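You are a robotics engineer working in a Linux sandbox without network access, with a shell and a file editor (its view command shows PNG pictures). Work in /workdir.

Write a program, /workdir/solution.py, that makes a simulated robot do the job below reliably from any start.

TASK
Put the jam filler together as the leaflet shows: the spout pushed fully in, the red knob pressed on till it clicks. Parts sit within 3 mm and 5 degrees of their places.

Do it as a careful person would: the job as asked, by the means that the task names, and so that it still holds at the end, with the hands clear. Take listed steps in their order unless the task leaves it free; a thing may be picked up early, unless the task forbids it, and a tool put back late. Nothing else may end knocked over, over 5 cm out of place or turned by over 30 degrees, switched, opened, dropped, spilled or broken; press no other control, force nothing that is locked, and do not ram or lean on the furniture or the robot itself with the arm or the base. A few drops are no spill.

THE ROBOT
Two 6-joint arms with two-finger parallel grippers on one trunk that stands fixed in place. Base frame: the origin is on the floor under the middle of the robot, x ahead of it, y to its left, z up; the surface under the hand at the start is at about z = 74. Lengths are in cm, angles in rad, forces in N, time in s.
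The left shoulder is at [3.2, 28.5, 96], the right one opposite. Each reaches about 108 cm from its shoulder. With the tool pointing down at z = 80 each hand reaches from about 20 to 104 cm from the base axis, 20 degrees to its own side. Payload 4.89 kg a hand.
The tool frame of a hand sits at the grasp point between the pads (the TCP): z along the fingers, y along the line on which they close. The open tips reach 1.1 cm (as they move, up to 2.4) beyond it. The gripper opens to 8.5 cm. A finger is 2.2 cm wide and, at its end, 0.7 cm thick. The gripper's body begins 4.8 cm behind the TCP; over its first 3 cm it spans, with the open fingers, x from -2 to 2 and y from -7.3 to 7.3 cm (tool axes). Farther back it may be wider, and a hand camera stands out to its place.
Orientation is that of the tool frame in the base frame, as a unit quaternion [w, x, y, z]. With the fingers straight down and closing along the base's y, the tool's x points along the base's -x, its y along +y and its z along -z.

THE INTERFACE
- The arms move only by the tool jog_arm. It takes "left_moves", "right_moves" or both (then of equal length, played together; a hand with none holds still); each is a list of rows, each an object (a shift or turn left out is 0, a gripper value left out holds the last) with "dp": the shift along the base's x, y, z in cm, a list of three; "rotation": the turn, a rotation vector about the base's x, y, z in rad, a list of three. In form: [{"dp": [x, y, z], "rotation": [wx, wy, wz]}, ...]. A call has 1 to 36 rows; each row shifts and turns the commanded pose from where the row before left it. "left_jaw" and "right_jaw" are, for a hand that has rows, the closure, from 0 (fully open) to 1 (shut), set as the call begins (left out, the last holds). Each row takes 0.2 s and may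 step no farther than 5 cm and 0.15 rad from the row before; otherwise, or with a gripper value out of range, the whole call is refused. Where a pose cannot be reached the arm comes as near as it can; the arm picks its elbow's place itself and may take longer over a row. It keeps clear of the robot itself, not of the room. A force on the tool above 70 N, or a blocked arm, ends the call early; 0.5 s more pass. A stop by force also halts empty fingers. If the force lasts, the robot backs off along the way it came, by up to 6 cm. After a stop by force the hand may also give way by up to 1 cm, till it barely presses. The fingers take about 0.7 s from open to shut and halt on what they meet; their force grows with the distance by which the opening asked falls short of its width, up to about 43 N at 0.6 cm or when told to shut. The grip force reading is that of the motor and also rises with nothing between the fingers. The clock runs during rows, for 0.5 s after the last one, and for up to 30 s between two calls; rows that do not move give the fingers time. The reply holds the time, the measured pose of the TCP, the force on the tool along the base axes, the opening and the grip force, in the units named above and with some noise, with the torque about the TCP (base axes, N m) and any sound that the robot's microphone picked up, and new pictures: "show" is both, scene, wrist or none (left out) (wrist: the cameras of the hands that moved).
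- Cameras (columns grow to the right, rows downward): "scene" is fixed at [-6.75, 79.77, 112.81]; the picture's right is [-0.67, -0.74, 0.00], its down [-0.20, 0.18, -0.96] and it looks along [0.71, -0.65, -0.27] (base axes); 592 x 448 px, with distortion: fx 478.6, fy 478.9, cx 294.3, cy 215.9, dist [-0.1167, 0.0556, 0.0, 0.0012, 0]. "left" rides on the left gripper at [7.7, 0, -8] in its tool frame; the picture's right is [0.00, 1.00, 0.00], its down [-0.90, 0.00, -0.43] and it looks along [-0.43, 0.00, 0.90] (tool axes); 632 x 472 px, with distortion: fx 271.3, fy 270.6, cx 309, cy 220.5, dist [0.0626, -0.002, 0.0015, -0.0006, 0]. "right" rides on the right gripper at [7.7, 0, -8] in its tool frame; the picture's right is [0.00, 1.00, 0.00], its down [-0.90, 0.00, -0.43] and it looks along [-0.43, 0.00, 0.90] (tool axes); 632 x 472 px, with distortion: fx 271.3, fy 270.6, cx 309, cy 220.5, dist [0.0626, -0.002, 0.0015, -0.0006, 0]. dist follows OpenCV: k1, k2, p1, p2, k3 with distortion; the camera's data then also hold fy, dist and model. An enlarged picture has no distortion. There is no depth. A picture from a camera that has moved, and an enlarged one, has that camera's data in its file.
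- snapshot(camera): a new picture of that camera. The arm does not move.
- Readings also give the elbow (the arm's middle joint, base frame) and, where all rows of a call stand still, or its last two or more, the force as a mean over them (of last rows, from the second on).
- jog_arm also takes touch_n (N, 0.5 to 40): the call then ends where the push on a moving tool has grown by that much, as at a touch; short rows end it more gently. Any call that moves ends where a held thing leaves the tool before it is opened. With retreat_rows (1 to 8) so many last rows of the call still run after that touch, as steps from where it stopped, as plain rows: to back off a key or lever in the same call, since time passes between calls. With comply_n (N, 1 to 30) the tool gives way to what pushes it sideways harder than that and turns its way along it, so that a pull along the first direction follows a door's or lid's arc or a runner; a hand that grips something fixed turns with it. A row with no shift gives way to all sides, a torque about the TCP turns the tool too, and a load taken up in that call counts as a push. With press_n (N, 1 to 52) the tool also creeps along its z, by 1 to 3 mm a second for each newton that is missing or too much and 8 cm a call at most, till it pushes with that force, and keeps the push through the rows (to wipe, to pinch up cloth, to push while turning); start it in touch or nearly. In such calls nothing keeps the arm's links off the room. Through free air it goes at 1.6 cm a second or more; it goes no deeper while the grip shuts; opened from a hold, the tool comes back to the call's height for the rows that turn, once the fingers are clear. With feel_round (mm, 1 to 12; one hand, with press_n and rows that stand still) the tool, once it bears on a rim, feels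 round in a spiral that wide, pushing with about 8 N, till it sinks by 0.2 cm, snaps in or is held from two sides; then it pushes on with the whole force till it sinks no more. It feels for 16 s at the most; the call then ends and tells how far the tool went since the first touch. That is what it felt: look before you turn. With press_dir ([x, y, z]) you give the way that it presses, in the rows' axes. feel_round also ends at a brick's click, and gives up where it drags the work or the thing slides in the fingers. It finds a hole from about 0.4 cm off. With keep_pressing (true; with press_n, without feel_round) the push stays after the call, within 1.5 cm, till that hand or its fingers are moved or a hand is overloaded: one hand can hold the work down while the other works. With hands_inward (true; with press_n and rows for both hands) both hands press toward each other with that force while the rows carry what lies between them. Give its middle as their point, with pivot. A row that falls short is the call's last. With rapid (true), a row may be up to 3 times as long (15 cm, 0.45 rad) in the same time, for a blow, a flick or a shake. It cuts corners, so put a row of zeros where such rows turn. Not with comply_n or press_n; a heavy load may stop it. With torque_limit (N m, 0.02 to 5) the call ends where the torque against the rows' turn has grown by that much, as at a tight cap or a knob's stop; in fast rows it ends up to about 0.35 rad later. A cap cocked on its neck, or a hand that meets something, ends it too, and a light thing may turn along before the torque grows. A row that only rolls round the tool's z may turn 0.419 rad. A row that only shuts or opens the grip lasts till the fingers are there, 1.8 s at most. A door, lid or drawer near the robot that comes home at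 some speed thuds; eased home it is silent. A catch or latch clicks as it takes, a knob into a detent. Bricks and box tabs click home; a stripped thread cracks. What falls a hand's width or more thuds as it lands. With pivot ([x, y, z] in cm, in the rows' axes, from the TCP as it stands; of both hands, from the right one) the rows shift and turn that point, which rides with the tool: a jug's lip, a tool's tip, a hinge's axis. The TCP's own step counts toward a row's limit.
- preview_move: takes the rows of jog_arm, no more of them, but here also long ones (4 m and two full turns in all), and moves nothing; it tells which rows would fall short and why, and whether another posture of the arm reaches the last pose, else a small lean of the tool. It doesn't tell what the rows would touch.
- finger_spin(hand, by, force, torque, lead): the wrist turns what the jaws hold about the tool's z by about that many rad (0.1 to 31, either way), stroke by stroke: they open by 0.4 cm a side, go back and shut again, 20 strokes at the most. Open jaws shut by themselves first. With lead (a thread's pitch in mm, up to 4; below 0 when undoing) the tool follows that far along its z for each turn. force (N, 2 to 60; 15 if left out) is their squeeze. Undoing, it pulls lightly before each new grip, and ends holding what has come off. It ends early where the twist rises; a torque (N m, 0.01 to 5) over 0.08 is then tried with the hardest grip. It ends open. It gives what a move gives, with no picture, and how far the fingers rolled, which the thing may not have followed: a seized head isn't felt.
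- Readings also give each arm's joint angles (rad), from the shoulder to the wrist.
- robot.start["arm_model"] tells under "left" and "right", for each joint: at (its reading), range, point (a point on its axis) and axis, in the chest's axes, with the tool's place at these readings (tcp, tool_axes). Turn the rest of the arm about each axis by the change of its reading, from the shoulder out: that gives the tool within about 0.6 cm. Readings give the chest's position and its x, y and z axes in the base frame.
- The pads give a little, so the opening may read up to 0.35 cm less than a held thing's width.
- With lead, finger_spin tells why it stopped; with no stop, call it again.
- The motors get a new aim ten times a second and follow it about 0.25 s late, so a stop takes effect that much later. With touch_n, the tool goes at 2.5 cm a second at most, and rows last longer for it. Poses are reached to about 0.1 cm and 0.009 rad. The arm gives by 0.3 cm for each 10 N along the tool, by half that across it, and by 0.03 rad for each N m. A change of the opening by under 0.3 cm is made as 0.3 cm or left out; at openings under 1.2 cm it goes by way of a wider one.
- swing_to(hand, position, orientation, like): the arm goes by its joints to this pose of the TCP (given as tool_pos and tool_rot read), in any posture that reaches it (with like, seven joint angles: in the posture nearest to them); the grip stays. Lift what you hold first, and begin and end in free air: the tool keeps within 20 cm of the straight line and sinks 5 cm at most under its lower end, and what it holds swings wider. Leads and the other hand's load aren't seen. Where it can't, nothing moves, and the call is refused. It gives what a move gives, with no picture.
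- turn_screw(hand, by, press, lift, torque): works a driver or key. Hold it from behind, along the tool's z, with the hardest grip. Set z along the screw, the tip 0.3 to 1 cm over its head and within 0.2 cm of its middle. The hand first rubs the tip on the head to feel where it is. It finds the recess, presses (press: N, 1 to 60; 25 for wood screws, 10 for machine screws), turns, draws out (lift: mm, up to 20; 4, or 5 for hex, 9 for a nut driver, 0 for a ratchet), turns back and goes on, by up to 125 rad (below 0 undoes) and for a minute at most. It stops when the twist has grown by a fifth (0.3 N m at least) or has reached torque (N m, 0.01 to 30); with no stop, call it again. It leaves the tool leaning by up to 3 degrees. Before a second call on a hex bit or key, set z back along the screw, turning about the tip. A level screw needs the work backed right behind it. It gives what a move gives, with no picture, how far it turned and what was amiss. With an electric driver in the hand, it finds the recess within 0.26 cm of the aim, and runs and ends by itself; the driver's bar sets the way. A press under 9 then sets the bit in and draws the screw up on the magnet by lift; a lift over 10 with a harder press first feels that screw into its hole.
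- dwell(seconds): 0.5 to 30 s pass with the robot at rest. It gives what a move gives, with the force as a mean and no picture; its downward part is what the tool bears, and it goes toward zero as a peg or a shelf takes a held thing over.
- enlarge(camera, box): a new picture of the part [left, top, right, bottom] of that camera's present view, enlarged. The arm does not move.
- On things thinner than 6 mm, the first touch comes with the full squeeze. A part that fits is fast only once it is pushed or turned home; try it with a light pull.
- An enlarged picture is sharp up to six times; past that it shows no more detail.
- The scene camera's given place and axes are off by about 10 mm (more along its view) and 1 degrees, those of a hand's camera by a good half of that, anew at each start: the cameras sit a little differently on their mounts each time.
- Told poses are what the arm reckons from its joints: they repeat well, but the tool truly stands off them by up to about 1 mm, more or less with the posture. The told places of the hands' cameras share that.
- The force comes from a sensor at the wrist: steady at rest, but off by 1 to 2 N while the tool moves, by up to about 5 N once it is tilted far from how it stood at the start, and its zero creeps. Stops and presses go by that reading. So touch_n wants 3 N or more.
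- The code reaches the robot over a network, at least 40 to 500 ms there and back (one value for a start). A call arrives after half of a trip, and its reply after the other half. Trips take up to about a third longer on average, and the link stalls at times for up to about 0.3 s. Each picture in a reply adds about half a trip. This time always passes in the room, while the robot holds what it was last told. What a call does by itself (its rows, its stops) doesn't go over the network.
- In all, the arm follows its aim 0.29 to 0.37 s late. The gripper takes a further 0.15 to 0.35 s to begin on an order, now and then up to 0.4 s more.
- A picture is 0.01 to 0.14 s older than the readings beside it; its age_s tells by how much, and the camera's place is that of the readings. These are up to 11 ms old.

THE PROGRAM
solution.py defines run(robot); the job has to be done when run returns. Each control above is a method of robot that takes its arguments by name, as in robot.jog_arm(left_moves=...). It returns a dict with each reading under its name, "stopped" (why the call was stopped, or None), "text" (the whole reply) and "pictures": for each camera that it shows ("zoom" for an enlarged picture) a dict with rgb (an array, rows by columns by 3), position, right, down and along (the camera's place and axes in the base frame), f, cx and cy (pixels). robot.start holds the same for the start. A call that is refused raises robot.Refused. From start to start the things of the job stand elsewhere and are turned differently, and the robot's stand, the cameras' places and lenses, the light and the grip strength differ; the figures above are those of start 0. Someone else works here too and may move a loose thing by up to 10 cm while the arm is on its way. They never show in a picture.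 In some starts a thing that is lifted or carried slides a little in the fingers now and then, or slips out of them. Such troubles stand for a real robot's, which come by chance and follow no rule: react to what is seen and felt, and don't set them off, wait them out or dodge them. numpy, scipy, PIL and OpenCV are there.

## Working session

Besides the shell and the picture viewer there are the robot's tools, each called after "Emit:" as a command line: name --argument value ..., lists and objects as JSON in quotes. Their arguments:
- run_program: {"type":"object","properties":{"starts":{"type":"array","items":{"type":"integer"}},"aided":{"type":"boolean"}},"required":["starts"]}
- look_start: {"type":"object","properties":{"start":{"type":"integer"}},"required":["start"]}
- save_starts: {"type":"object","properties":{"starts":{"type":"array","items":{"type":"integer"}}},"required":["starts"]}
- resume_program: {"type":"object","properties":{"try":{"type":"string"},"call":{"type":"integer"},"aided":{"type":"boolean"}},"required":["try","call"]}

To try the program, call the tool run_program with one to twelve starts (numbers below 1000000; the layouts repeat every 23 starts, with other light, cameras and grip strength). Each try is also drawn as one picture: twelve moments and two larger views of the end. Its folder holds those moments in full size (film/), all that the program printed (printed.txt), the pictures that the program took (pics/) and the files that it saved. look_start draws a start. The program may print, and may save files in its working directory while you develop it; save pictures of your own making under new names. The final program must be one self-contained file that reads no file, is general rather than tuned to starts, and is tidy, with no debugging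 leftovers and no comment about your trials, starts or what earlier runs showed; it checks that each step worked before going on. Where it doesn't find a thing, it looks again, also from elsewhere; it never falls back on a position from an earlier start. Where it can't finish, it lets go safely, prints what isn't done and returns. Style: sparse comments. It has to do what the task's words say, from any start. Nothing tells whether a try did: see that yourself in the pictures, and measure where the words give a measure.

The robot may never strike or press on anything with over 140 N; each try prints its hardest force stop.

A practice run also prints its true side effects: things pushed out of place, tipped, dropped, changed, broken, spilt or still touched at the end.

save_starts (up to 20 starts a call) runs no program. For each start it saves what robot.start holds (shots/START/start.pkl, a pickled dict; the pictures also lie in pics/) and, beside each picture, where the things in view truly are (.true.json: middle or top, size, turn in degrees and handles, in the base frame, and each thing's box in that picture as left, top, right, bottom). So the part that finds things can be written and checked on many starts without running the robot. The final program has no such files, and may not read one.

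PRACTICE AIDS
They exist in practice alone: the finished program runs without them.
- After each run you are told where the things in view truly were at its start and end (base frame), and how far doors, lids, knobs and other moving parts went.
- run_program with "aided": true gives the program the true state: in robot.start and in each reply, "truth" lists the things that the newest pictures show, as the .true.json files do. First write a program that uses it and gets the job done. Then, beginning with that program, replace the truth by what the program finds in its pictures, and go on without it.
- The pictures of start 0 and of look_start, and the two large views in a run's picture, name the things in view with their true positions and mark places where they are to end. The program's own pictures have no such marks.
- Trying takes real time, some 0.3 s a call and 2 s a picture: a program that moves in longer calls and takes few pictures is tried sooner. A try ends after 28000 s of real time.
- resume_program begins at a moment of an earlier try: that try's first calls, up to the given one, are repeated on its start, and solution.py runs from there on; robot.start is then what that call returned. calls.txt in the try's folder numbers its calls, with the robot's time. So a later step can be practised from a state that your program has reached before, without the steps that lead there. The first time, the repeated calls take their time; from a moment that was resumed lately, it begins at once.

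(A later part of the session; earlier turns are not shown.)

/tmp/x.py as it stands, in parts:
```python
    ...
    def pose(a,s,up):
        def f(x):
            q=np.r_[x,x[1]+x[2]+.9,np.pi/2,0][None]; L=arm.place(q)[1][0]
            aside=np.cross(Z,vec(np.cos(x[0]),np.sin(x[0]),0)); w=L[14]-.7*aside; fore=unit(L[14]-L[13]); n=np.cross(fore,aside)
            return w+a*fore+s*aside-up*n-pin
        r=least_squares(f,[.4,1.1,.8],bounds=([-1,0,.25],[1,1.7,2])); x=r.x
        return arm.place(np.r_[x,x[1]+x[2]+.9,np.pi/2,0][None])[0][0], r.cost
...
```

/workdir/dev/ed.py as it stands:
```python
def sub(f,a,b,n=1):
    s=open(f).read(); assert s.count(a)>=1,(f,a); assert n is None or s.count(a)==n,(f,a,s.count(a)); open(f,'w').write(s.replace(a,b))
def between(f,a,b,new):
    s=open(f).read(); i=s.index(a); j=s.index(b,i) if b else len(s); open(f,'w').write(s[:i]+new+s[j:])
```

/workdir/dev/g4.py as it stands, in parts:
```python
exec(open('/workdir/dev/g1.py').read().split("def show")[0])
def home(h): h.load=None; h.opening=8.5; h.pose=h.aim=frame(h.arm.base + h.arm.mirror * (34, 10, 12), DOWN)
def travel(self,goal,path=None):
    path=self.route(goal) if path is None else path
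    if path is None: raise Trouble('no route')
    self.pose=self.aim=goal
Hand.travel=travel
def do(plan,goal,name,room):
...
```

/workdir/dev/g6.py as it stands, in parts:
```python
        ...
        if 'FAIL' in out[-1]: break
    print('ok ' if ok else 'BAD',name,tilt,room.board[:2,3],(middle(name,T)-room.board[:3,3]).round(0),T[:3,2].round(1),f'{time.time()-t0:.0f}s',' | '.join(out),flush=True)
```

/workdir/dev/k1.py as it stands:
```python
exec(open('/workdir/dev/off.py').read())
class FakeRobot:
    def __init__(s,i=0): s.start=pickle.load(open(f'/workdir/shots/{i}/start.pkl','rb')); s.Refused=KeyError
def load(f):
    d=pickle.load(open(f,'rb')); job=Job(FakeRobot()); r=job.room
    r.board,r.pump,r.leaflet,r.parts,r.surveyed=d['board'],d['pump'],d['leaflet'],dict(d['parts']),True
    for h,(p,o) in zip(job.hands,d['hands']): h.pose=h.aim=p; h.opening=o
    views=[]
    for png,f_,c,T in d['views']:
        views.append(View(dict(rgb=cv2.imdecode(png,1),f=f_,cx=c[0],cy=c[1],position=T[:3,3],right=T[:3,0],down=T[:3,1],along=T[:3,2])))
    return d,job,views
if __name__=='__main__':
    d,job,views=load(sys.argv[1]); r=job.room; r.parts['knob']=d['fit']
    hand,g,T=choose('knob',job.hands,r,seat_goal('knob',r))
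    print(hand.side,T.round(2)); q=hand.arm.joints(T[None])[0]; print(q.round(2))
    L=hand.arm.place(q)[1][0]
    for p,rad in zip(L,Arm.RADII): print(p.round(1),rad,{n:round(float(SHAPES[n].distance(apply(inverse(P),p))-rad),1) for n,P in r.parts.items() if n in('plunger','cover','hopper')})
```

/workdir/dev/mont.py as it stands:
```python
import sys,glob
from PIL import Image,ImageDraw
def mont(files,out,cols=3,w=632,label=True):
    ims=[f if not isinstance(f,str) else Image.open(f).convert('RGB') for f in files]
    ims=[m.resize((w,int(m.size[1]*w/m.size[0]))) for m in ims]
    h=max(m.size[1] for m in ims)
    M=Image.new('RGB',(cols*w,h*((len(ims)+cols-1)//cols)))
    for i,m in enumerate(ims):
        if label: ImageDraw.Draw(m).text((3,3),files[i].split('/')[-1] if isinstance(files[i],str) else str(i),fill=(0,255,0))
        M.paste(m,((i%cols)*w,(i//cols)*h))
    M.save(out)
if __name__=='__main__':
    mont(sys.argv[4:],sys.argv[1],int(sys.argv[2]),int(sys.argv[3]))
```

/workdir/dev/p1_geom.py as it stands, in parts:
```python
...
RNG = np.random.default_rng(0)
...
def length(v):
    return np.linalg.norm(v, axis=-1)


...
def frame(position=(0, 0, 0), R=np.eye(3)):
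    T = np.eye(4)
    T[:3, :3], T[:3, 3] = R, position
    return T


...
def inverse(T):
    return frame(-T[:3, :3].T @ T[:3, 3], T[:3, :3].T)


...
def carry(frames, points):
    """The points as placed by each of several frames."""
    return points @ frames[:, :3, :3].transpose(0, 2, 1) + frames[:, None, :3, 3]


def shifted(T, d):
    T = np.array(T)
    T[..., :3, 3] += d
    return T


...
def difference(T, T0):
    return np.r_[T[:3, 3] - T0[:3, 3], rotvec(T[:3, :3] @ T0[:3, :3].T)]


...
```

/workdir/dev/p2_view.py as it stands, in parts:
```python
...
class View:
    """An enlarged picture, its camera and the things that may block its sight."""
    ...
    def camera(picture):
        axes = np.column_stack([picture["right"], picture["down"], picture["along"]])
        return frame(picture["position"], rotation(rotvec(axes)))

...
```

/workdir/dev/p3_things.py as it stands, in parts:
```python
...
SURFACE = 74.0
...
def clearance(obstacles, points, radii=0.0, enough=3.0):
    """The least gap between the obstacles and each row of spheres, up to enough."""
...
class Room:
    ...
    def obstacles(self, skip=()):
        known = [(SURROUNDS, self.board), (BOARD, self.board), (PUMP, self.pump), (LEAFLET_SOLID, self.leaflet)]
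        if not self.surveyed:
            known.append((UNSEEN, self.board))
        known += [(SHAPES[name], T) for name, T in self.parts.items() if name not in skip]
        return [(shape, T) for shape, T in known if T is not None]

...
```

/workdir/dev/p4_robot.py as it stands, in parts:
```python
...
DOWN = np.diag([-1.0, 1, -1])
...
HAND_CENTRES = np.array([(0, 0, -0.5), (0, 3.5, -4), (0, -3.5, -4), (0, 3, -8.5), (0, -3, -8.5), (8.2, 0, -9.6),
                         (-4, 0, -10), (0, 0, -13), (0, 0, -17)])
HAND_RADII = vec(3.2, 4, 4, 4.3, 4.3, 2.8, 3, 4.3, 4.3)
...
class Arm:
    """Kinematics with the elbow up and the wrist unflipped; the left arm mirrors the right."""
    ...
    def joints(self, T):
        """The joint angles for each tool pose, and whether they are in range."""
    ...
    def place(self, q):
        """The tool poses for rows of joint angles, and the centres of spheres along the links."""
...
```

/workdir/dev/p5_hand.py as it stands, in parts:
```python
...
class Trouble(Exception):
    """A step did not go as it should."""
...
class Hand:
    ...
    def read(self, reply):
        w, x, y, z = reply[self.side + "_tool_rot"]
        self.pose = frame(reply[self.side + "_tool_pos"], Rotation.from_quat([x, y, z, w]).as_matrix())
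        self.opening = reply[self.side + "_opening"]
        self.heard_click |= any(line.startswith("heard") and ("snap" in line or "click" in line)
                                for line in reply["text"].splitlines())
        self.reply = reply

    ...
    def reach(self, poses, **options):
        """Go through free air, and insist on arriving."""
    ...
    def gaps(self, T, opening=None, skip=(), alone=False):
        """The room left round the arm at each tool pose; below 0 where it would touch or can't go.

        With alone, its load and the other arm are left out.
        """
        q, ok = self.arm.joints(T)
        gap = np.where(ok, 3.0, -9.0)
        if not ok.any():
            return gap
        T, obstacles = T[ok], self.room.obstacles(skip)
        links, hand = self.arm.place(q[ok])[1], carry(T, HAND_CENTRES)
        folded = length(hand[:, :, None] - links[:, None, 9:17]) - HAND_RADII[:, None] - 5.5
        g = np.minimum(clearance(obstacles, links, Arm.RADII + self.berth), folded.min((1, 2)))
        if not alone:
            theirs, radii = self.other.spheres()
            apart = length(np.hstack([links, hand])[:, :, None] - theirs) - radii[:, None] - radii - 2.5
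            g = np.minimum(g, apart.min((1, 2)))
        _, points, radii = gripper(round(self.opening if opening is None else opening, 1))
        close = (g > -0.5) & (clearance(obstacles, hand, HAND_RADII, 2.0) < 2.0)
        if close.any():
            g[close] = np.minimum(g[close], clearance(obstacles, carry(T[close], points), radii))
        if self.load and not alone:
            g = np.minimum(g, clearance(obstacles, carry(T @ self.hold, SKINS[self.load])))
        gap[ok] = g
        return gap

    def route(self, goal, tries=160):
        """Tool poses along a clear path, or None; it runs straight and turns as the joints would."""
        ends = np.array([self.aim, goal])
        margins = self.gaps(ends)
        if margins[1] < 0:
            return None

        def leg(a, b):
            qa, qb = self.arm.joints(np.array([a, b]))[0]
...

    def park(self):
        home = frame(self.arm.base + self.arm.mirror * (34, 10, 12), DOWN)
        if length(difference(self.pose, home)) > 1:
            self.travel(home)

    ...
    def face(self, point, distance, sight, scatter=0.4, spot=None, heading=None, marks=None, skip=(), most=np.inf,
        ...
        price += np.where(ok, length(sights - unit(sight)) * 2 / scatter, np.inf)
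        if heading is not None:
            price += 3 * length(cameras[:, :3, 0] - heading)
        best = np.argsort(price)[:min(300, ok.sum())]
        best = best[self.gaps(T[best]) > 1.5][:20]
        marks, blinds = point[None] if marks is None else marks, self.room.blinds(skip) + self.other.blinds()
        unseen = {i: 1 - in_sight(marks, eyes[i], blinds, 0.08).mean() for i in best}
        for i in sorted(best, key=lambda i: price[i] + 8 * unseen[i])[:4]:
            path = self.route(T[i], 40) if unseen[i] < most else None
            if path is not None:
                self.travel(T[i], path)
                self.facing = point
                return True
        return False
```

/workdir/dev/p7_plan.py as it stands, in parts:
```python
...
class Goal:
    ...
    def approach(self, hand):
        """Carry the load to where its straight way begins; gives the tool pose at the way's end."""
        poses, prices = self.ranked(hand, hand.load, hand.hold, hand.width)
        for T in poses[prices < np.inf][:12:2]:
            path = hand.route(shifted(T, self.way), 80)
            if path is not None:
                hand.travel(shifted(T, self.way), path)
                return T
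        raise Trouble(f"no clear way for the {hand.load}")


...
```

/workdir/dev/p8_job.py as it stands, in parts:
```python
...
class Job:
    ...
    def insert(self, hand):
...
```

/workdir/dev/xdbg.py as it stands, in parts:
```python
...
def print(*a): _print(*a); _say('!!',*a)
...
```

Emit:
run_program --starts '[155,146,153,160,144,152,140,158]' --aided true

```text
start 155: the program ran to its end; ended at 625 s after 247 calls; force stops 0; side effects: none; picture: runs/025_start155/film.png
truly, at the start (base frame, cm): valve ball middle [64.0, 7.0, 77.0], turned -90.0 degrees; return spring middle [69.8, 4.3, 76.8], turned 1.0 degrees; plunger middle [79.0, 6.0, 81.5], turned -90.0 degrees; jam hopper middle [89.6, -25.6, 77.7], turned 145.0 degrees; hopper cover middle [63.2, -28.7, 76.6], turned -23.0 degrees; filling spout middle [62.5, -4.9, 77.2], turned 177.0 degrees; palm knob middle [68.2, 24.0, 75.7], turned 166.0 degrees; leaflet middle [74.9, 46.6, 87.3], turned -92.0 degrees; filler pump middle [74.5, -6.0, 79.5], turned -90.0 degrees; filler board middle [71.5, -6.0, 75.7], turned -90.0 degrees
truly, at the end (base frame, cm): valve ball middle [76.0, -6.0, 78.8], turned -103.0 degrees; return spring middle [76.0, -6.0, 80.4], turned -59.0 degrees; jam hopper middle [76.1, -6.1, 86.2], turned -60.0 degrees; hopper cover middle [76.0, -6.0, 90.9], turned -4.0 degrees; filling spout middle [68.9, -6.0, 79.7], turned 73.0 degrees; palm knob middle [76.0, -6.0, 95.0], turned -134.0 degrees

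start 146: the program ran to its end; ended at 555 s after 226 calls; force stops 0; side effects: none; picture: runs/025_start146/film.png
truly, at the start (base frame, cm): valve ball middle [69.0, 7.0, 77.0], turned -90.0 degrees; return spring middle [80.4, 16.9, 76.8], turned -43.0 degrees; plunger middle [84.0, 6.0, 81.5], turned -90.0 degrees; jam hopper middle [83.3, -38.6, 77.8], turned -179.0 degrees; hopper cover middle [67.1, -22.4, 76.6], turned -169.0 degrees; filling spout middle [67.5, -4.9, 77.2], turned 177.0 degrees; palm knob middle [76.4, 5.3, 76.7], turned -116.0 degrees; filler pump middle [79.5, -6.0, 79.5], turned -90.0 degrees; filler board middle [76.5, -6.0, 75.7], turned -90.0 degrees
truly, at the end (base frame, cm): valve ball middle [81.0, -6.0, 78.8], turned -48.0 degrees; return spring middle [81.0, -6.0, 80.4], turned -32.0 degrees; plunger middle [81.0, -6.1, 88.3], turned -10.0 degrees; jam hopper middle [81.0, -6.0, 86.2], turned 28.0 degrees; hopper cover middle [81.0, -6.0, 90.9], turned -158.0 degrees; filling spout middle [73.9, -6.0, 79.7], turned 74.0 degrees; palm knob middle [81.0, -6.1, 95.0], turned -156.0 degrees

start 153: the program ran to its end; ended at 57 s after 38 calls; force stops 0; side effects: none; picture: runs/025_start153/film.png
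truly, at the start (base frame, cm): valve ball middle [69.0, -3.0, 77.0], turned -90.0 degrees; return spring middle [83.2, 13.4, 75.2], turned -10.0 degrees; plunger middle [84.0, -4.0, 81.5], turned -90.0 degrees; jam hopper middle [83.6, -49.6, 77.7], turned 23.0 degrees; hopper cover middle [65.3, -37.4, 76.6], turned 74.0 degrees; filling spout middle [67.5, -14.9, 77.2], turned 172.0 degrees; palm knob middle [62.0, -23.0, 75.5], turned 135.0 degrees; filler pump middle [79.5, -16.0, 79.5], turned -90.0 degrees; filler board middle [76.5, -16.0, 75.7], turned -90.0 degrees; leaflet middle [82.0, 35.5, 87.3], turned -90.0 degrees
truly, at the end (base frame, cm): valve ball middle [69.0, -3.0, 77.0], turned -90.0 degrees; return spring middle [83.2, 13.4, 75.2], turned -10.0 degrees; plunger middle [84.0, -4.0, 81.5], turned -90.0 degrees; jam hopper middle [83.6, -49.6, 77.7], turned 23.0 degrees; hopper cover middle [65.3, -37.4, 76.6], turned 74.0 degrees; filling spout middle [67.5, -14.9, 77.2], turned 172.0 degrees; palm knob middle [62.0, -23.0, 75.5], turned 135.0 degrees; filler pump middle [79.5, -16.0, 79.5], turned -90.0 degrees; filler board middle [76.5, -16.0, 75.7], turned -90.0 degrees
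Stopped: no clear way for the left arm. Not fitted: ball, spring, plunger, hopper, cover, knob, spout.
no clear way for the left arm

start 160: the program ran to its end; ended at 73 s after 38 calls; force stops 0; side effects: none; picture: runs/025_start160/film.png
truly, at the start (base frame, cm): valve ball middle [74.0, 7.0, 77.0], turned -90.0 degrees; return spring middle [79.2, 12.8, 76.8], turned -7.0 degrees; plunger middle [89.0, 6.0, 81.5], turned -90.0 degrees; jam hopper middle [98.4, -24.0, 78.4], turned 19.0 degrees; hopper cover middle [71.9, -28.3, 76.6], turned -19.0 degrees; filling spout middle [72.5, -4.9, 77.2], turned 171.0 degrees; palm knob middle [82.7, 17.4, 76.7], turned 8.0 degrees; leaflet middle [86.0, 44.5, 87.3], turned -94.0 degrees
truly, at the end (base frame, cm): valve ball middle [74.0, 7.0, 77.0], turned -90.0 degrees; return spring middle [79.2, 12.8, 76.8], turned -7.0 degrees; plunger middle [89.0, 6.0, 81.5], turned -90.0 degrees; jam hopper middle [98.4, -24.0, 78.4], turned 19.0 degrees; hopper cover middle [71.9, -28.3, 76.6], turned -19.0 degrees; filling spout middle [72.5, -4.9, 77.2], turned 171.0 degrees; palm knob middle [82.7, 17.4, 76.7], turned 8.0 degrees; filler pump middle [84.5, -6.0, 79.5], turned -90.0 degrees; filler board middle [81.5, -6.0, 75.7], turned -90.0 degrees; steel tray middle [122.6, -14.5, 76.1], turned -91.0 degrees
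Stopped: no clear way for the left arm. Not fitted: ball, spring, plunger, hopper, cover, knob, spout.
no clear way for the left arm

start 144: the program ran to its end; ended at 589 s after 229 calls; force stops 0; side effects: none; picture: runs/025_start144/film.png
truly, at the start (base frame, cm): valve ball middle [74.0, 7.0, 77.0], turned -90.0 degrees; return spring middle [67.9, 19.0, 75.6], turned 57.0 degrees; plunger middle [89.0, 6.0, 81.5], turned -90.0 degrees; jam hopper middle [90.8, -31.0, 79.2], turned 12.0 degrees; hopper cover middle [72.9, -22.6, 76.6], turned 144.0 degrees; filling spout middle [72.5, -4.9, 77.2], turned 170.0 degrees; palm knob middle [79.4, 13.9, 76.7], turned -26.0 degrees; filler board middle [81.5, -6.0, 75.7], turned -90.0 degrees
truly, at the end (base frame, cm): valve ball middle [86.0, -6.0, 78.8], turned -50.0 degrees; return spring middle [86.0, -6.0, 80.4], turned 30.0 degrees; plunger middle [86.0, -6.0, 88.3], turned -90.0 degrees; jam hopper middle [86.0, -6.0, 86.2], turned 39.0 degrees; hopper cover middle [86.0, -5.9, 90.9], turned 24.0 degrees; filling spout middle [78.9, -6.0, 79.7], turned 73.0 degrees; palm knob middle [86.0, -6.0, 95.0], turned -26.0 degrees

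start 152: the program ran to its end; ended at 627 s after 256 calls; force stops 0; side effects: none; picture: runs/025_start152/film.png
truly, at the start (base frame, cm): valve ball middle [69.0, 2.0, 77.0], turned -90.0 degrees; return spring middle [90.5, 8.1, 75.6], turned -7.0 degrees; plunger middle [84.0, 1.0, 81.5], turned -90.0 degrees; jam hopper middle [88.9, -28.7, 79.2], turned -45.0 degrees; hopper cover middle [69.1, -31.3, 76.6], turned -177.0 degrees; filling spout middle [67.5, -9.9, 77.2], turned 171.0 degrees; palm knob middle [82.8, 10.9, 76.7], turned 25.0 degrees; leaflet middle [79.6, 39.4, 87.3], turned -96.0 degrees; filler pump middle [79.5, -11.0, 79.5], turned -90.0 degrees; filler board middle [76.5, -11.0, 75.7], turned -90.0 degrees
truly, at the end (base frame, cm): valve ball middle [81.1, -11.0, 78.8], turned -99.0 degrees; plunger middle [81.0, -11.1, 88.3], turned -20.0 degrees; jam hopper middle [81.0, -11.1, 86.2], turned -23.0 degrees; hopper cover middle [81.0, -11.0, 90.9], turned -167.0 degrees; filling spout middle [73.9, -11.1, 79.7], turned 72.0 degrees; palm knob middle [81.0, -11.1, 95.0], turned 25.0 degrees
the ball can't be made out in the fingers

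start 140: the program ran to its end; ended at 674 s after 255 calls; force stops 0; side effects: none; picture: runs/025_start140/film.png
truly, at the start (base frame, cm): valve ball middle [74.0, 7.0, 77.0], turned -90.0 degrees; return spring middle [76.4, 11.1, 76.8], turned -73.0 degrees; plunger middle [89.0, 6.0, 81.5], turned -90.0 degrees; jam hopper middle [98.8, -27.5, 77.7], turned -115.0 degrees; hopper cover middle [72.6, -32.3, 76.3], turned -140.0 degrees; filling spout middle [72.5, -4.9, 77.2], turned 175.0 degrees; palm knob middle [85.8, 18.8, 76.7], turned -8.0 degrees; leaflet middle [78.7, 45.1, 87.3], turned -85.0 degrees; filler board middle [81.5, -6.0, 75.7], turned -90.0 degrees; filler pump middle [84.5, -6.0, 79.5], turned -90.0 degrees
truly, at the end (base frame, cm): valve ball middle [86.0, -6.0, 78.8], turned -100.0 degrees; return spring middle [86.0, -6.0, 80.4], turned -22.0 degrees; plunger middle [86.0, -6.0, 88.3], turned -90.0 degrees; jam hopper middle [85.9, -6.0, 86.2], turned -1.0 degrees; hopper cover middle [86.0, -6.0, 90.9], turned 120.0 degrees; filling spout middle [78.9, -6.0, 79.7], turned 73.0 degrees; palm knob middle [86.0, -6.0, 95.0], turned -67.0 degrees
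no clear way for the hopper

start 158: the program ran to its end; ended at 573 s after 229 calls; force stops 0; side effects: none; picture: runs/025_start158/film.png
truly, at the start (base frame, cm): valve ball middle [74.0, 7.0, 77.0], turned -90.0 degrees; return spring middle [70.3, 12.4, 76.8], turned -52.0 degrees; plunger middle [89.0, 6.0, 81.5], turned -90.0 degrees; jam hopper middle [98.2, -23.1, 78.4], turned 71.0 degrees; hopper cover middle [75.7, -31.8, 76.6], turned -103.0 degrees; filling spout middle [72.5, -4.9, 77.2], turned 172.0 degrees; palm knob middle [87.1, 17.8, 76.7], turned -161.0 degrees
truly, at the end (base frame, cm): valve ball middle [86.0, -6.0, 78.8], turned -100.0 degrees; return spring middle [86.0, -6.0, 80.4], turned -49.0 degrees; plunger middle [86.0, -6.0, 88.3], turned -90.0 degrees; jam hopper middle [86.0, -6.0, 86.2], turned 78.0 degrees; hopper cover middle [86.0, -6.0, 90.9], turned 147.0 degrees; filling spout middle [78.9, -6.0, 79.7], turned 71.0 degrees; palm knob middle [86.0, -6.0, 95.0], turned 148.0 degrees
```

```bash
cd /workdir; cat runs/025_start153/dbg.txt runs/025_start160/dbg.txt | cut -c1-250; for s in 155 146 144 152 140 158; do python3 -W ignore dev/lg.py runs/025_start$s; done; grep -h -c -E "leant|hardest" runs/025*/dbg.txt | tr '\n' ' '; wc -l /tmp/mc1; grep BAD /tmp/mc1 | cut -c1-170
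```

```text
[38 57s] stock {'ball': ([-12.0, 13.0, 1.8], 0), 'plunger': ([3.0, 12.0, 6.3], 0), 'spout': ([-13.5, 1.1, 2.0], 91), 'cover': ([-15.7, -21.4, 1.4], 0), 'knob': ([-19.0, -7.0, 0.3], 3), 'hopper': ([2.5, -33.7, 2.5], 60), 'spring': ([2.3, 29.4, 0.1], 7
[38 57s]   likely {'ball': 0.62, 'plunger': 0.56, 'spout': 0.25, 'cover': 0.82, 'knob': 0.83, 'hopper': 0.63, 'spring': 0.15}
[38 57s]   last fit [0.08, 0.0, -0.0, 0.05]
[38 57s] !! Stopped: no clear way for the left arm. Not fitted: ball, spring, plunger, hopper, cover, knob, spout.
[38 57s]   last fit [0.08, 0.0, -0.0, 0.05]
[38 57s] !! no clear way for the left arm
[38 57s] end
[38 72s] stock {'ball': ([-12.0, 13.0, 1.9], 0), 'plunger': ([2.9, 12.0, 6.3], 0), 'spout': ([-13.6, 1.1, 2.0], 90), 'cover': ([-14.1, -22.3, 1.4], 0), 'knob': ([-3.4, 23.4, 1.6], 7), 'hopper': ([12.3, -18.0, 3.2], 38), 'spring': ([-6.8, 18.8, 1.7], 
[38 72s]   likely {'ball': 0.68, 'plunger': 0.54, 'spout': 0.28, 'cover': 0.74, 'knob': 0.69, 'hopper': 0.61, 'spring': 0.16}
[38 72s]   last fit [0.06, 0.03]
[38 72s] !! Stopped: no clear way for the left arm. Not fitted: ball, spring, plunger, hopper, cover, knob, spout.
[38 72s]   last fit [0.06, 0.03]
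[38 72s] !! no clear way for the left arm
[38 72s] end
== 025_start155
[38 59s] stock ball,plunger,spout,cover,knob,hopper,spring
[78 181s] picked 0.17 moved [-0.02,0.02,-0.01] open 2.04 43.8
[120 277s] plan hopper:right w4.12 th80 sp2 p1.5 z[0.3,-0.4,-0.9]
[132 317s] aligned hopper [0.68,0.57] dhold [0.06,-0.02,-0.37] 11.0 err[-0.03,0.04,0.07] tilt 11/11 far
[176 433s] plan knob:right w3.6 th150 sp2 p2.1 z[0.0,0.2,-1.0]
[188 499s] set down
[192 506s] plan knob:right w3.6 th40 sp2 p0.6 z[0.7,-0.3,-0.6]
[247 625s] end
== 025_start146
[38 62s] stock ball,plunger,spout,cover,knob,hopper,spring
[118 281s] plan hopper:right w4.12 th80 sp2 p1.1 z[-0.0,-0.3,-0.9]
[136 332s]    jog right F [-1.3,-0.6,-0.2] open 5.33 row 2 (right hand): touch []
[189 475s]    miss right [0.03,-0.04,-0.3] [0.001,0.006,0.005] 3 {'pace': 4.2,'still': 1}
[226 555s] end
== 025_start144
[38 67s] stock ball,plunger,spout,cover,knob,hopper,spring
[56 144s] aligned ball [0.56,0.27] dhold [-0.03,0.03,-0.08] 0.0 err[0.01,0.08,0.02] tilt 0/1 far
[59 151s] aligned ball [0.41,0.32] dhold [-0.06,-0.04,0.09] 0.0 err[0.09,0.11,-0.08] tilt 0/1 close
[163 414s]    miss right [-0.03,0.0,-0.45] [-0.003,0.002,0.001] 16 {'pace': 4.2,'still': 1}
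[190 489s]    miss right [-0.07,0.01,-0.29] [0.0,0.004,0.002] 3 {'pace': 4.2,'still': 1}
[229 589s] end
== 025_start152
[38 57s] stock ball,plunger,spout,cover,knob,hopper,spring
[59 131s]   last fit [0.38,0.14]
[59 131s] !! the ball can't be made out in the fingers
[64 148s] set down
[66 151s] seated ball False err[12.0,-13.02,1.75] tilt 0/1
[97 231s] plan spring:right w2.1 th-20 sp2 p0.7 z[0.3,0.1,-0.9]
[112 277s]    jog right F [-0.9,0.4,-0.6] open 2.0 row 12 (right hand): touch []
[113 284s]    jog right F [-1.4,0.3,1.3] open 2.0 row 3 (right hand): it sank and bears again,or is held from two sides ['the right tool went since the first touch: [-0.1
[122 316s]    miss left [0.19,-0.3,-0.11] [0.006,0.003,0.002] 29 {'pace': 4.2,'still': 1}
[219 547s]    miss right [0.03,-0.02,-0.37] [-0.005,-0.003,-0.002] 3 {'pace': 4.2,'still': 1}
[256 627s] end
== 025_start140
[38 66s] stock ball,plunger,spout,cover,knob,hopper,spring
[82 215s] aligned spring [0.22,0.07] dhold [-0.01,0.15,-0.02] 0.5 err[0.05,-0.01,-0.34] tilt 0/1 far
[85 225s] aligned spring [0.29,0.19] dhold [-0.01,-0.01,0.01] 0.3 err[-0.04,-0.01,-0.28] tilt 1/0 close
[122 322s] plan hopper:right w4.12 th80 sp2 p1.5 z[0.2,-0.4,-0.9]
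[129 344s]   last fit [0.48]
[129 344s] !! no clear way for the hopper
[135 371s] set down
[138 373s] seated hopper False [0.06,0.11] [-0.14,0.19,-0.04] 2.2 err[9.0,13.84,7.13] tilt 2/61
[142 384s] plan hopper:right w0.4 th40 sp2 p0.6 z[0.4,-0.0,-0.9]
[152 420s] aligned hopper [0.71,0.64] dhold [0.42,0.11,0.38] 3.0 err[0.22,-0.13,0.01] tilt 3/3 far
[155 430s] aligned hopper [0.67,0.6] dhold [0.49,-0.08,0.7] 4.6 err[0.07,-0.05,-0.02] tilt 5/5 close
[217 582s]    miss left [0.01,0.07,-0.3] [-0.003,-0.004,-0.006] 8 {'pace': 4.2,'still': 1}
[255 674s] end
== 025_start158
[38 62s] stock ball,plunger,spout,cover,knob,hopper,spring
[78 195s] picked 0.16 moved [0.05,-0.07,-0.0] open 2.03 27.9
[85 211s] aligned spring [0.17,0.33] dhold [-0.03,-0.07,0.03] 1.7 err[0.02,0.03,-0.09] tilt 2/1 close
[122 304s] plan hopper:right w0.4 th-50 sp2 p0.7 z[0.2,0.1,-1.0]
[156 384s] aligned cover [0.22,0.73] dhold [0.04,0.03,0.06] 0.9 err[0.07,0.02,-0.15] tilt 1/0 far
[159 393s] aligned cover [0.27,0.74] dhold [-0.02,0.0,0.09] 0.0 err[0.13,0.0,-0.16] tilt 0/0 close
[191 484s]    miss left [-0.01,-0.01,-0.3] [-0.003,0.006,0.005] 5 {'pace': 4.2,'still': 1}
[218 547s] aligned spout [0.33,0.55] dhold [0.04,0.18,-0.13] 0.4 err[-0.01,0.09,-0.16] tilt 90/90 far
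[229 573s] end
0 0 0 0 0 0 0 0 161 /tmp/mc1
BAD knob 0 [ 81. -11.] [12. 20.  0.] [0. 0. 1.] 6s NONE
BAD ball 0 [76. -6.] [14. 28. -0.] [0. 0. 1.] 0s NONE
BAD cover 160 [ 86. -16.] [ 2. 26.  2.] [-0.2  0.3 -0.9] 1s NONE
BAD knob 180 [ 81. -16.] [13. 17.  0.] [-0. -0. -1.] 4s NONE
BAD cover 160 [ 86. -16.] [  1. -22.   2.] [ 0.2  0.2 -0.9] 1s NONE
BAD knob 137 [ 76. -16.] [  7. -25.   2.] [-0.2  0.7 -0.7] 5s knob:r w3.6 th-90 sp2 p1.3 FAIL no route
BAD spout 90 [86. -6.] [ 5. 21.  1.] [0.8 0.7 0. ] 1s NONE
BAD cover 160 [86. -6.] [-11. -24.   2.] [-0.3  0.  -0.9] 1s NONE
BAD knob 137 [ 86. -16.] [13.  9.  1.] [ 0.6  0.3 -0.7] 21s NONE
BAD cover 160 [ 76. -11.] [ 12. -13.   1.] [-0.3  0.2 -0.9] 1s NONE
BAD cover 160 [86. -6.] [ 3. 26.  2.] [ 0.3 -0.2 -0.9] 2s NONE
BAD knob 0 [81. -6.] [11. 24.  0.] [0. 0. 1.] 8s NONE
BAD knob 180 [ 86. -11.] [12. 16.  0.] [ 0. -0. -1.] 6s NONE
BAD cover 160 [ 81. -11.] [ 7. 20.  2.] [ 0.2 -0.3 -0.9] 2s NONE
BAD plunger 88 [ 86. -16.] [14. 21.  0.] [-0.7  0.7  0. ] 3s NONE
BAD cover 160 [86. -6.] [  4. -22.   2.] [-0.2  0.3 -0.9] 2s NONE
BAD spring 90 [ 86. -16.] [ 7. 15.  1.] [0.8 0.6 0. ] 8s NONE
BAD spout 90 [ 81. -11.] [ 2. 17.  1.] [0.6 0.8 0. ] 2s NONE
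BAD ball 0 [ 76. -16.] [14. 26. -0.] [0. 0. 1.] 0s NONE
BAD cover 160 [86. -6.] [ 0. 22.  2.] [ 0.3  0.1 -0.9] 1s NONE
BAD knob 137 [ 81. -16.] [ 7. 18.  2.] [-0.1  0.7 -0.7] 25s RE knob:r w3.6 th130 sp2 p1.9 | knob:r w3.6 th-40 sp2 p0.6 FAIL no route
BAD spout 90 [ 81. -16.] [ 6. 21.  1.] [1.  0.2 0. ] 1s NONE
BAD plunger 88 [ 76. -16.] [ 4. 27.  0.] [-1.  -0.1  0. ] 3s NONE
BAD ball 0 [76. -6.] [10. 12. -0.] [0. 0. 1.] 0s NONE
BAD cover 160 [ 81. -16.] [ 12. -29.   1.] [ 0.   0.3 -0.9] 1s NONE
BAD knob 137 [86. -6.] [-14.  -9.   2.] [-0.3  0.6 -0.7] 10s knob:r w3.6 th-90 sp2 p1.3 FAIL no route
BAD spring 90 [ 86. -11.] [ 8. 16.  1.] [ 0.2 -1.   0. ] 8s NONE
BAD spout 90 [ 76. -11.] [14. 14. -0.] [-1.  -0.1  0. ] 2s NONE
BAD knob 180 [76. -6.] [-12.  24.   2.] [-0. -0. -1.] 73s RE knob:r w3.6 th110 sp2 p1.6 FAIL no route
BAD cover 160 [ 86. -11.] [-4. 17.  2.] [-0.1  0.3 -0.9] 1s NONE
```

```bash
cd /workdir; cat > dev/r1.py <<'EOF'
exec(open('/workdir/dev/k1.py').read().split("if __name__")[0])
for run,board,leaf in (('153',(81,-16,75.2),(82,35.5,74)),('160',(86,-6,75.2),(86,44.5,74))):
    fs=sorted(glob.glob(f'/workdir/runs/025_start{run}/pics/*.json')); fs=[f for f in fs if 'true' not in f]
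    p=json.load(open(fs[-1])); job=Job(FakeRobot()); r=job.room; r.board=r.pump=frame(board); r.leaflet=frame(leaf); r.surveyed=True
    h=job.left; h.pose=h.aim=View.camera(p)@inverse(h.camera.lens); o=job.right; o.pose=o.aim=frame(o.arm.base + o.arm.mirror * (34, 10, 12), DOWN)
    home=frame(h.arm.base + h.arm.mirror * (34, 10, 12), DOWN)
    print(fs[-1],h.pose[:3,3].round(1),h.arm.joints(np.array([h.pose,home])),h.gaps(np.array([h.pose,home])),h.route(home) is not None)
    links=h.arm.place(h.arm.joints(h.pose[None])[0])[1][0]
    print(np.round([clearance(r.obstacles(),p[None,None],rad,9.)[0] for p,rad in zip(links,Arm.RADII)],1))
EOF
python3 -W ignore dev/r1.py; cd runs; python3 ../dev/mont.py /tmp/m.png 1 1900 025_start153/o038_stock.jpg 025_start160/o038_stock.jpg
```

```text
/workdir/runs/025_start153/pics/047_zoom.json [ 76.5 -21.9  95.8] (array([[ 0.77067571,  1.13497467,  0.75012805,  2.63606942,  2.32792257, -1.52228434],
       [-0.10017125, -0.392342  ,  2.04155247,  1.64921047,  1.57079633, -0.10017125]]), array([ True,  True])) [2.1088784 3.       ] False
[9. 9. 9. 9. 9. 9. 9. 9. 9. 9. 9. 9. 9. 9. 9. 9. 9. 9. 9. 9. 9. 9. 9.]
/workdir/runs/025_start160/pics/048_zoom.json [ 83.4 -11.5  95.5] (array([[ 0.63132349,  1.08240042,  0.85030126,  2.68692527,  2.28184841, -1.4906803 ],
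       [-0.10017125, -0.392342  ,  2.04155247,  1.64921047,  1.57079633, -0.10017125]]), array([ True,  True])) [2.14864763 3.        ] True
[9. 9. 9. 9. 9. 9. 9. 9. 9. 9. 9. 9. 9. 9. 9. 9. 9. 9. 9. 9. 9. 9. 9.]
```

View /tmp/m.png

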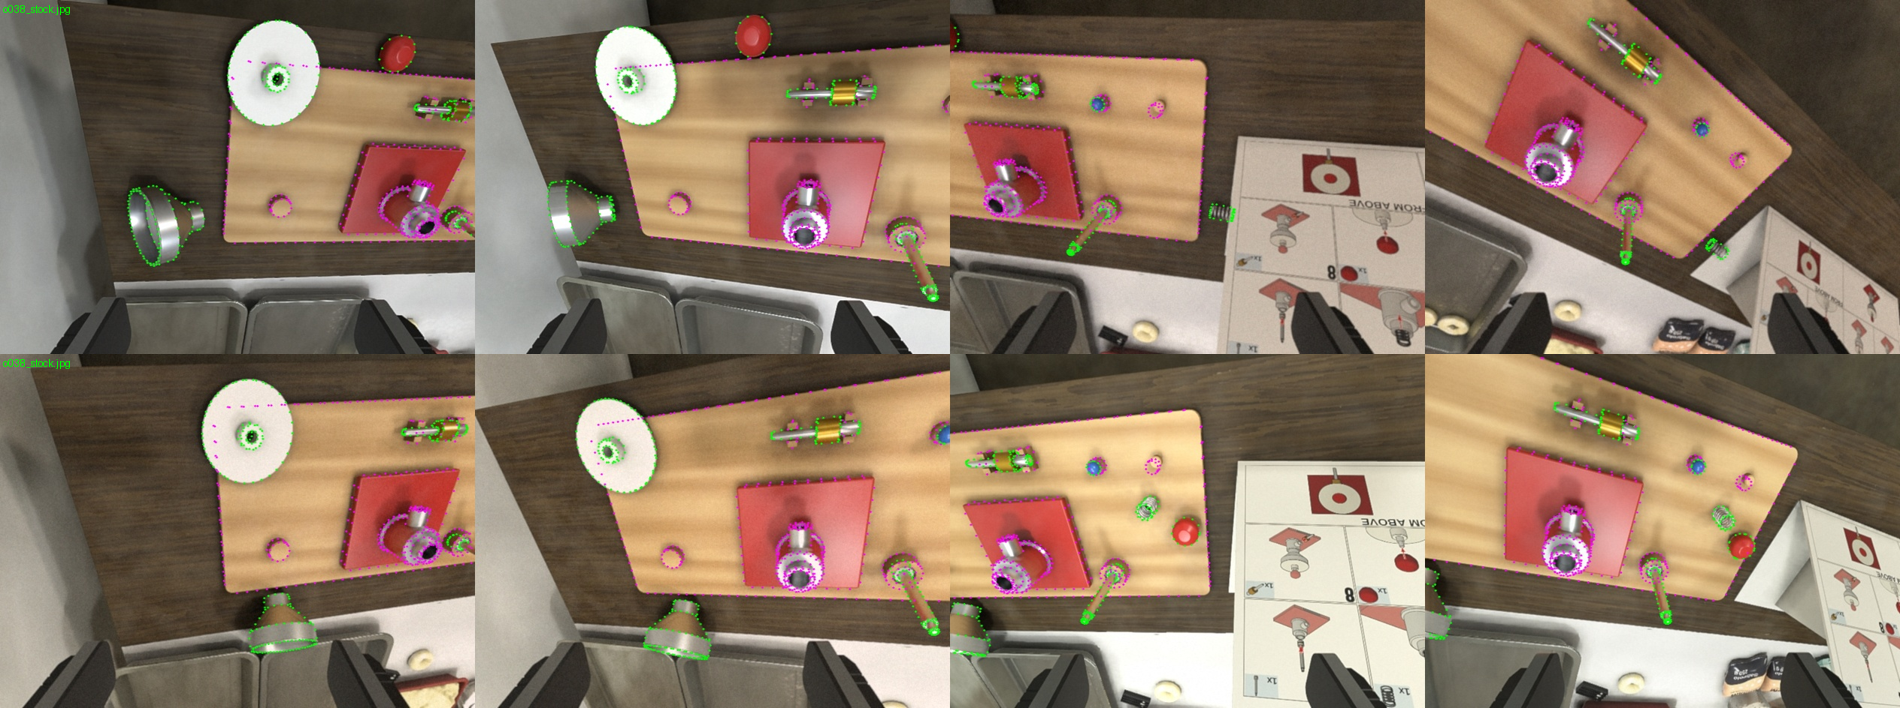

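```bash
cd /workdir; cat >> dev/r1.py <<'EOF'
    qa,qb=h.arm.joints(np.array([h.pose,home]))[0]; share=np.linspace(0,1,16)[:,None]; T=h.arm.place(qa+share*(qb-qa))[0]; T[:,:3,3]=h.pose[:3,3]+share*(home-h.pose)[:3,3]
    q,ok=h.arm.joints(T); links=h.arm.place(q)[1]; hand=carry(T,HAND_CENTRES)
    print(h.gaps(T).round(1)); print((length(hand[:, :, None] - links[:, None, 9:17]) - HAND_RADII[:, None] - 5.5).min((1,2)).round(1)); print(clearance(r.obstacles(),links,Arm.RADII+1).round(1))
EOF
python3 -W ignore dev/r1.py | grep -v '^\[9\.'
```

```text
/workdir/runs/025_start153/pics/047_zoom.json [ 76.5 -21.9  95.8] (array([[ 0.77067571,  1.13497467,  0.75012805,  2.63606942,  2.32792257, -1.52228434],
       [-0.10017125, -0.392342  ,  2.04155247,  1.64921047,  1.57079633, -0.10017125]]), array([ True,  True])) [2.1088784 3.       ] False
[2.1 1.3 0.6 0.2 0.1 0.5 1.1 2.1 3.  3.  3.  3.  3.  3.  3.  3. ]
[2.1 1.3 0.6 0.2 0.1 0.5 1.1 2.1 3.2 3.8 4.1 4.3 4.6 4.9 5.1 5.4]
[3. 3. 3. 3. 3. 3. 3. 3. 3. 3. 3. 3. 3. 3. 3. 3.]
/workdir/runs/025_start160/pics/048_zoom.json [ 83.4 -11.5  95.5] (array([[ 0.63132349,  1.08240042,  0.85030126,  2.68692527,  2.28184841, -1.4906803 ],
       [-0.10017125, -0.392342  ,  2.04155247,  1.64921047,  1.57079633, -0.10017125]]), array([ True,  True])) [2.14864763 3.        ] True
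[2.1 1.4 0.9 0.6 0.6 0.9 1.5 2.4 3.  3.  3.  3.  3.  3.  3.  3. ]
[2.1 1.4 0.9 0.6 0.6 0.9 1.5 2.4 3.4 3.9 4.2 4.4 4.7 4.9 5.2 5.4]
[3. 3. 3. 3. 3. 3. 3. 3. 3. 3. 3. 3. 3. 3. 3. 3.]
```

```bash
cd /workdir; pkill -f g6.py; cp /tmp/mc1 /tmp/mc1_old; cat > /tmp/e.py <<'EOF'
import sys; sys.path.insert(0,'/workdir/dev')
from ed import sub, between
P='/workdir/dev/'
f=P+'p5_hand.py'
sub(f,'folded.min((1, 2)))','4 * folded.min((1, 2)))')
between(f,'    def route(self','    def park(self','''    def route(self, goal, tries=600):
        """The legs of a clear path, or None. Trees of stops grow from both ends until they meet."""
        ends = np.array([self.aim, goal])
        margins, postures = self.gaps(ends), self.arm.joints(ends)[0]
        if margins[1] < 0:
            return None

        def leg(a, b):
            """The tool runs straight and turns as the joints would; near the ends less room will do."""
            qa, qb = self.arm.joints(np.array([a, b]))[0]
            share = np.linspace(0, 1, int(length((qb - qa) * Arm.LEVER) / 2) + 2)[:, None]
            T = self.arm.place(qa + share * (qb - qa))[0]
            T[:, :3, 3] = a[:3, 3] + share * (b - a)[:3, 3]
            q = self.arm.joints(T)[0]
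            needed = np.minimum((margins - 0.1 + 0.04 * length((q[:, None] - postures) * Arm.LEVER)).min(1), 1.3)
            clear = np.abs(np.diff(q, axis=0)).max() < 0.35 and all(
                (self.gaps(T[some]) >= needed[some]).all() for some in (slice(None, None, -5), slice(1, None)))
            return [T] if clear else []

        def near(T, size):
            ways = (-T[:3, 2], Z, (Z - X + RNG.normal(size=3)) / 2, RNG.normal(size=3) / 2)
            kind = RNG.integers(len(ways))
            if kind == 3:
                q = self.arm.joints(T[None])[0] + RNG.normal(size=6) * size * (0, 0, 0, 0.03, 0.03, 0.06)
                T = frame(T[:3, 3], self.arm.place(q)[0][0, :3, :3])
            return shifted(T, size * ways[kind])

        path, trees = leg(*ends), [[(T, [])] for T in ends]
        for k in range(0 if path else tries):
            mine, theirs = trees[k % 2], trees[1 - k % 2]
            T, trail = mine[int(len(mine) * RNG.random() ** 2)]
            stop = near(T, RNG.uniform(1, min(8 + k / 3, 20)))
            step = self.arm.joints(stop[None])[1][0] and stop[2, 3] < SURFACE + 50 and leg(T, stop)
            if step:
                mine.append((stop, trail + step))
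                for T, rest in (theirs[0], min(theirs, key=lambda node: np.abs(node[0] - stop).sum()), theirs[-1]):
                    link = leg(stop, T)
                    if link:
                        there, back = (trail + step + link, rest)[::-1 if k % 2 else 1]
                        return there + [poses[::-1] for poses in back[::-1]]
        return path or None

    def travel(self, goal, legs=None):
        legs = legs or self.route(goal)
        if not legs:
            raise Trouble(f"no clear way for the {self.side} arm")
        pace, stops = 3.0 if self.load else 4.2, [self.aim]
        for poses in legs:
            for T, after in zip(poses[1:], poses[2:]):
                d = difference(after, stops[-1])
                if max(length(d[:3]), length(d[3:]) / 0.035) > pace:
                    stops.append(T)
            stops += [poses[-1]] * 2
        self.reach(stops[1:], pace=pace)

''')
sub(f,'''            path = self.route(T[i], 40) if unseen[i] < most else None
            if path is not None:
                self.travel(T[i], path)''','''            legs = unseen[i] < most and self.route(T[i], 100)
            if legs:
                self.travel(T[i], legs)''')
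sub(P+'p7_plan.py','''            path = hand.route(shifted(T, self.way), 80)
            if path is not None:
                hand.travel(shifted(T, self.way), path)''','''            legs = hand.route(shifted(T, self.way), 300)
            if legs:
                hand.travel(shifted(T, self.way), legs)''')
sub(P+'g4.py','''    if path is None: raise Trouble('no route')''','''    if path is None: raise Trouble('no route')
    T=np.vstack(path); assert np.abs(T[0]-self.aim).max()<.02 and np.abs(T[-1]-goal).max()<1e-4 and np.abs(np.diff(T,axis=0)).max()<4,(np.abs(T[0]-self.aim).max(),np.abs(T[-1]-goal).max(),np.abs(np.diff(T,axis=0)).max())
    LEGS.append(len(path))''')
sub(P+'g4.py','def home(h)','LEGS=[]\ndef home(h)')
sub(P+'g4.py',"f'{time.time()-t0:.0f}s',' | '","f'{time.time()-t0:.0f}s',''.join(map(str,LEGS[-21:])),' | '")
EOF
python3 /tmp/e.py; python3 -W ignore dev/r1.py | grep -E 'True|False' | cut -c1-20,150-; export OMP_NUM_THREADS=1; (python3 -W ignore dev/g4.py $(sed -n '1~2p' /tmp/l) > /tmp/o1 2>&1 & python3 -W ignore dev/g4.py $(sed -n '2~2p' /tmp/l) > /tmp/o2 2>&1; wait); cat /tmp/o1 /tmp/o2 | sort -n
```

```text
       [-0.10017125,
       [-0.10017125,
1 11s 111121121121122131111 
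2 14s 111121121163132221111 hopper:r w4.12 th80 sp2 p1.5
3 19s 111441122121142121111 spring:r w2.1 th70 sp2 p1.4
6 11s 111111121121162121111 
7 17s 111231121121152111111 
8 21s 111131122123132251111 hopper:r w4.12 th80 sp2 p1.1
10 17s 111121122131122531111 knob:r w3.6 th10 sp2 p0.9
11 14s 111121122121132331111 
12 30s 141122122131131121111 hopper:r w4.12 th80 sp2 p1.5 | REGRASP knob:r w3.6 th150 sp2 p2.5 | knob:r w3.6 th-30 sp2 p0.4
13 11s 111121122121121121111 
14 17s 111251122121122121111 
15 15s 111141122122121121111 spring:r w2.1 th75 sp2 p1.9 | hopper:r w4.12 th80 sp2 p1.1
16 36s 111122131122381131111 REGRASP knob:r w3.6 th130 sp2 p1.9 | knob:l w3.6 th30 sp2 p0.4
17 45s 121122132132142121111 hopper:r w4.12 th80 sp2 p1.5 | REGRASP knob:r w3.6 th150 sp2 p2.1 | knob:r w3.6 th-30 sp2 p0.4
19 14s 111121122121122131111 
20 8s 111111121121122121111 
22 13s 111121121121122121111 
```

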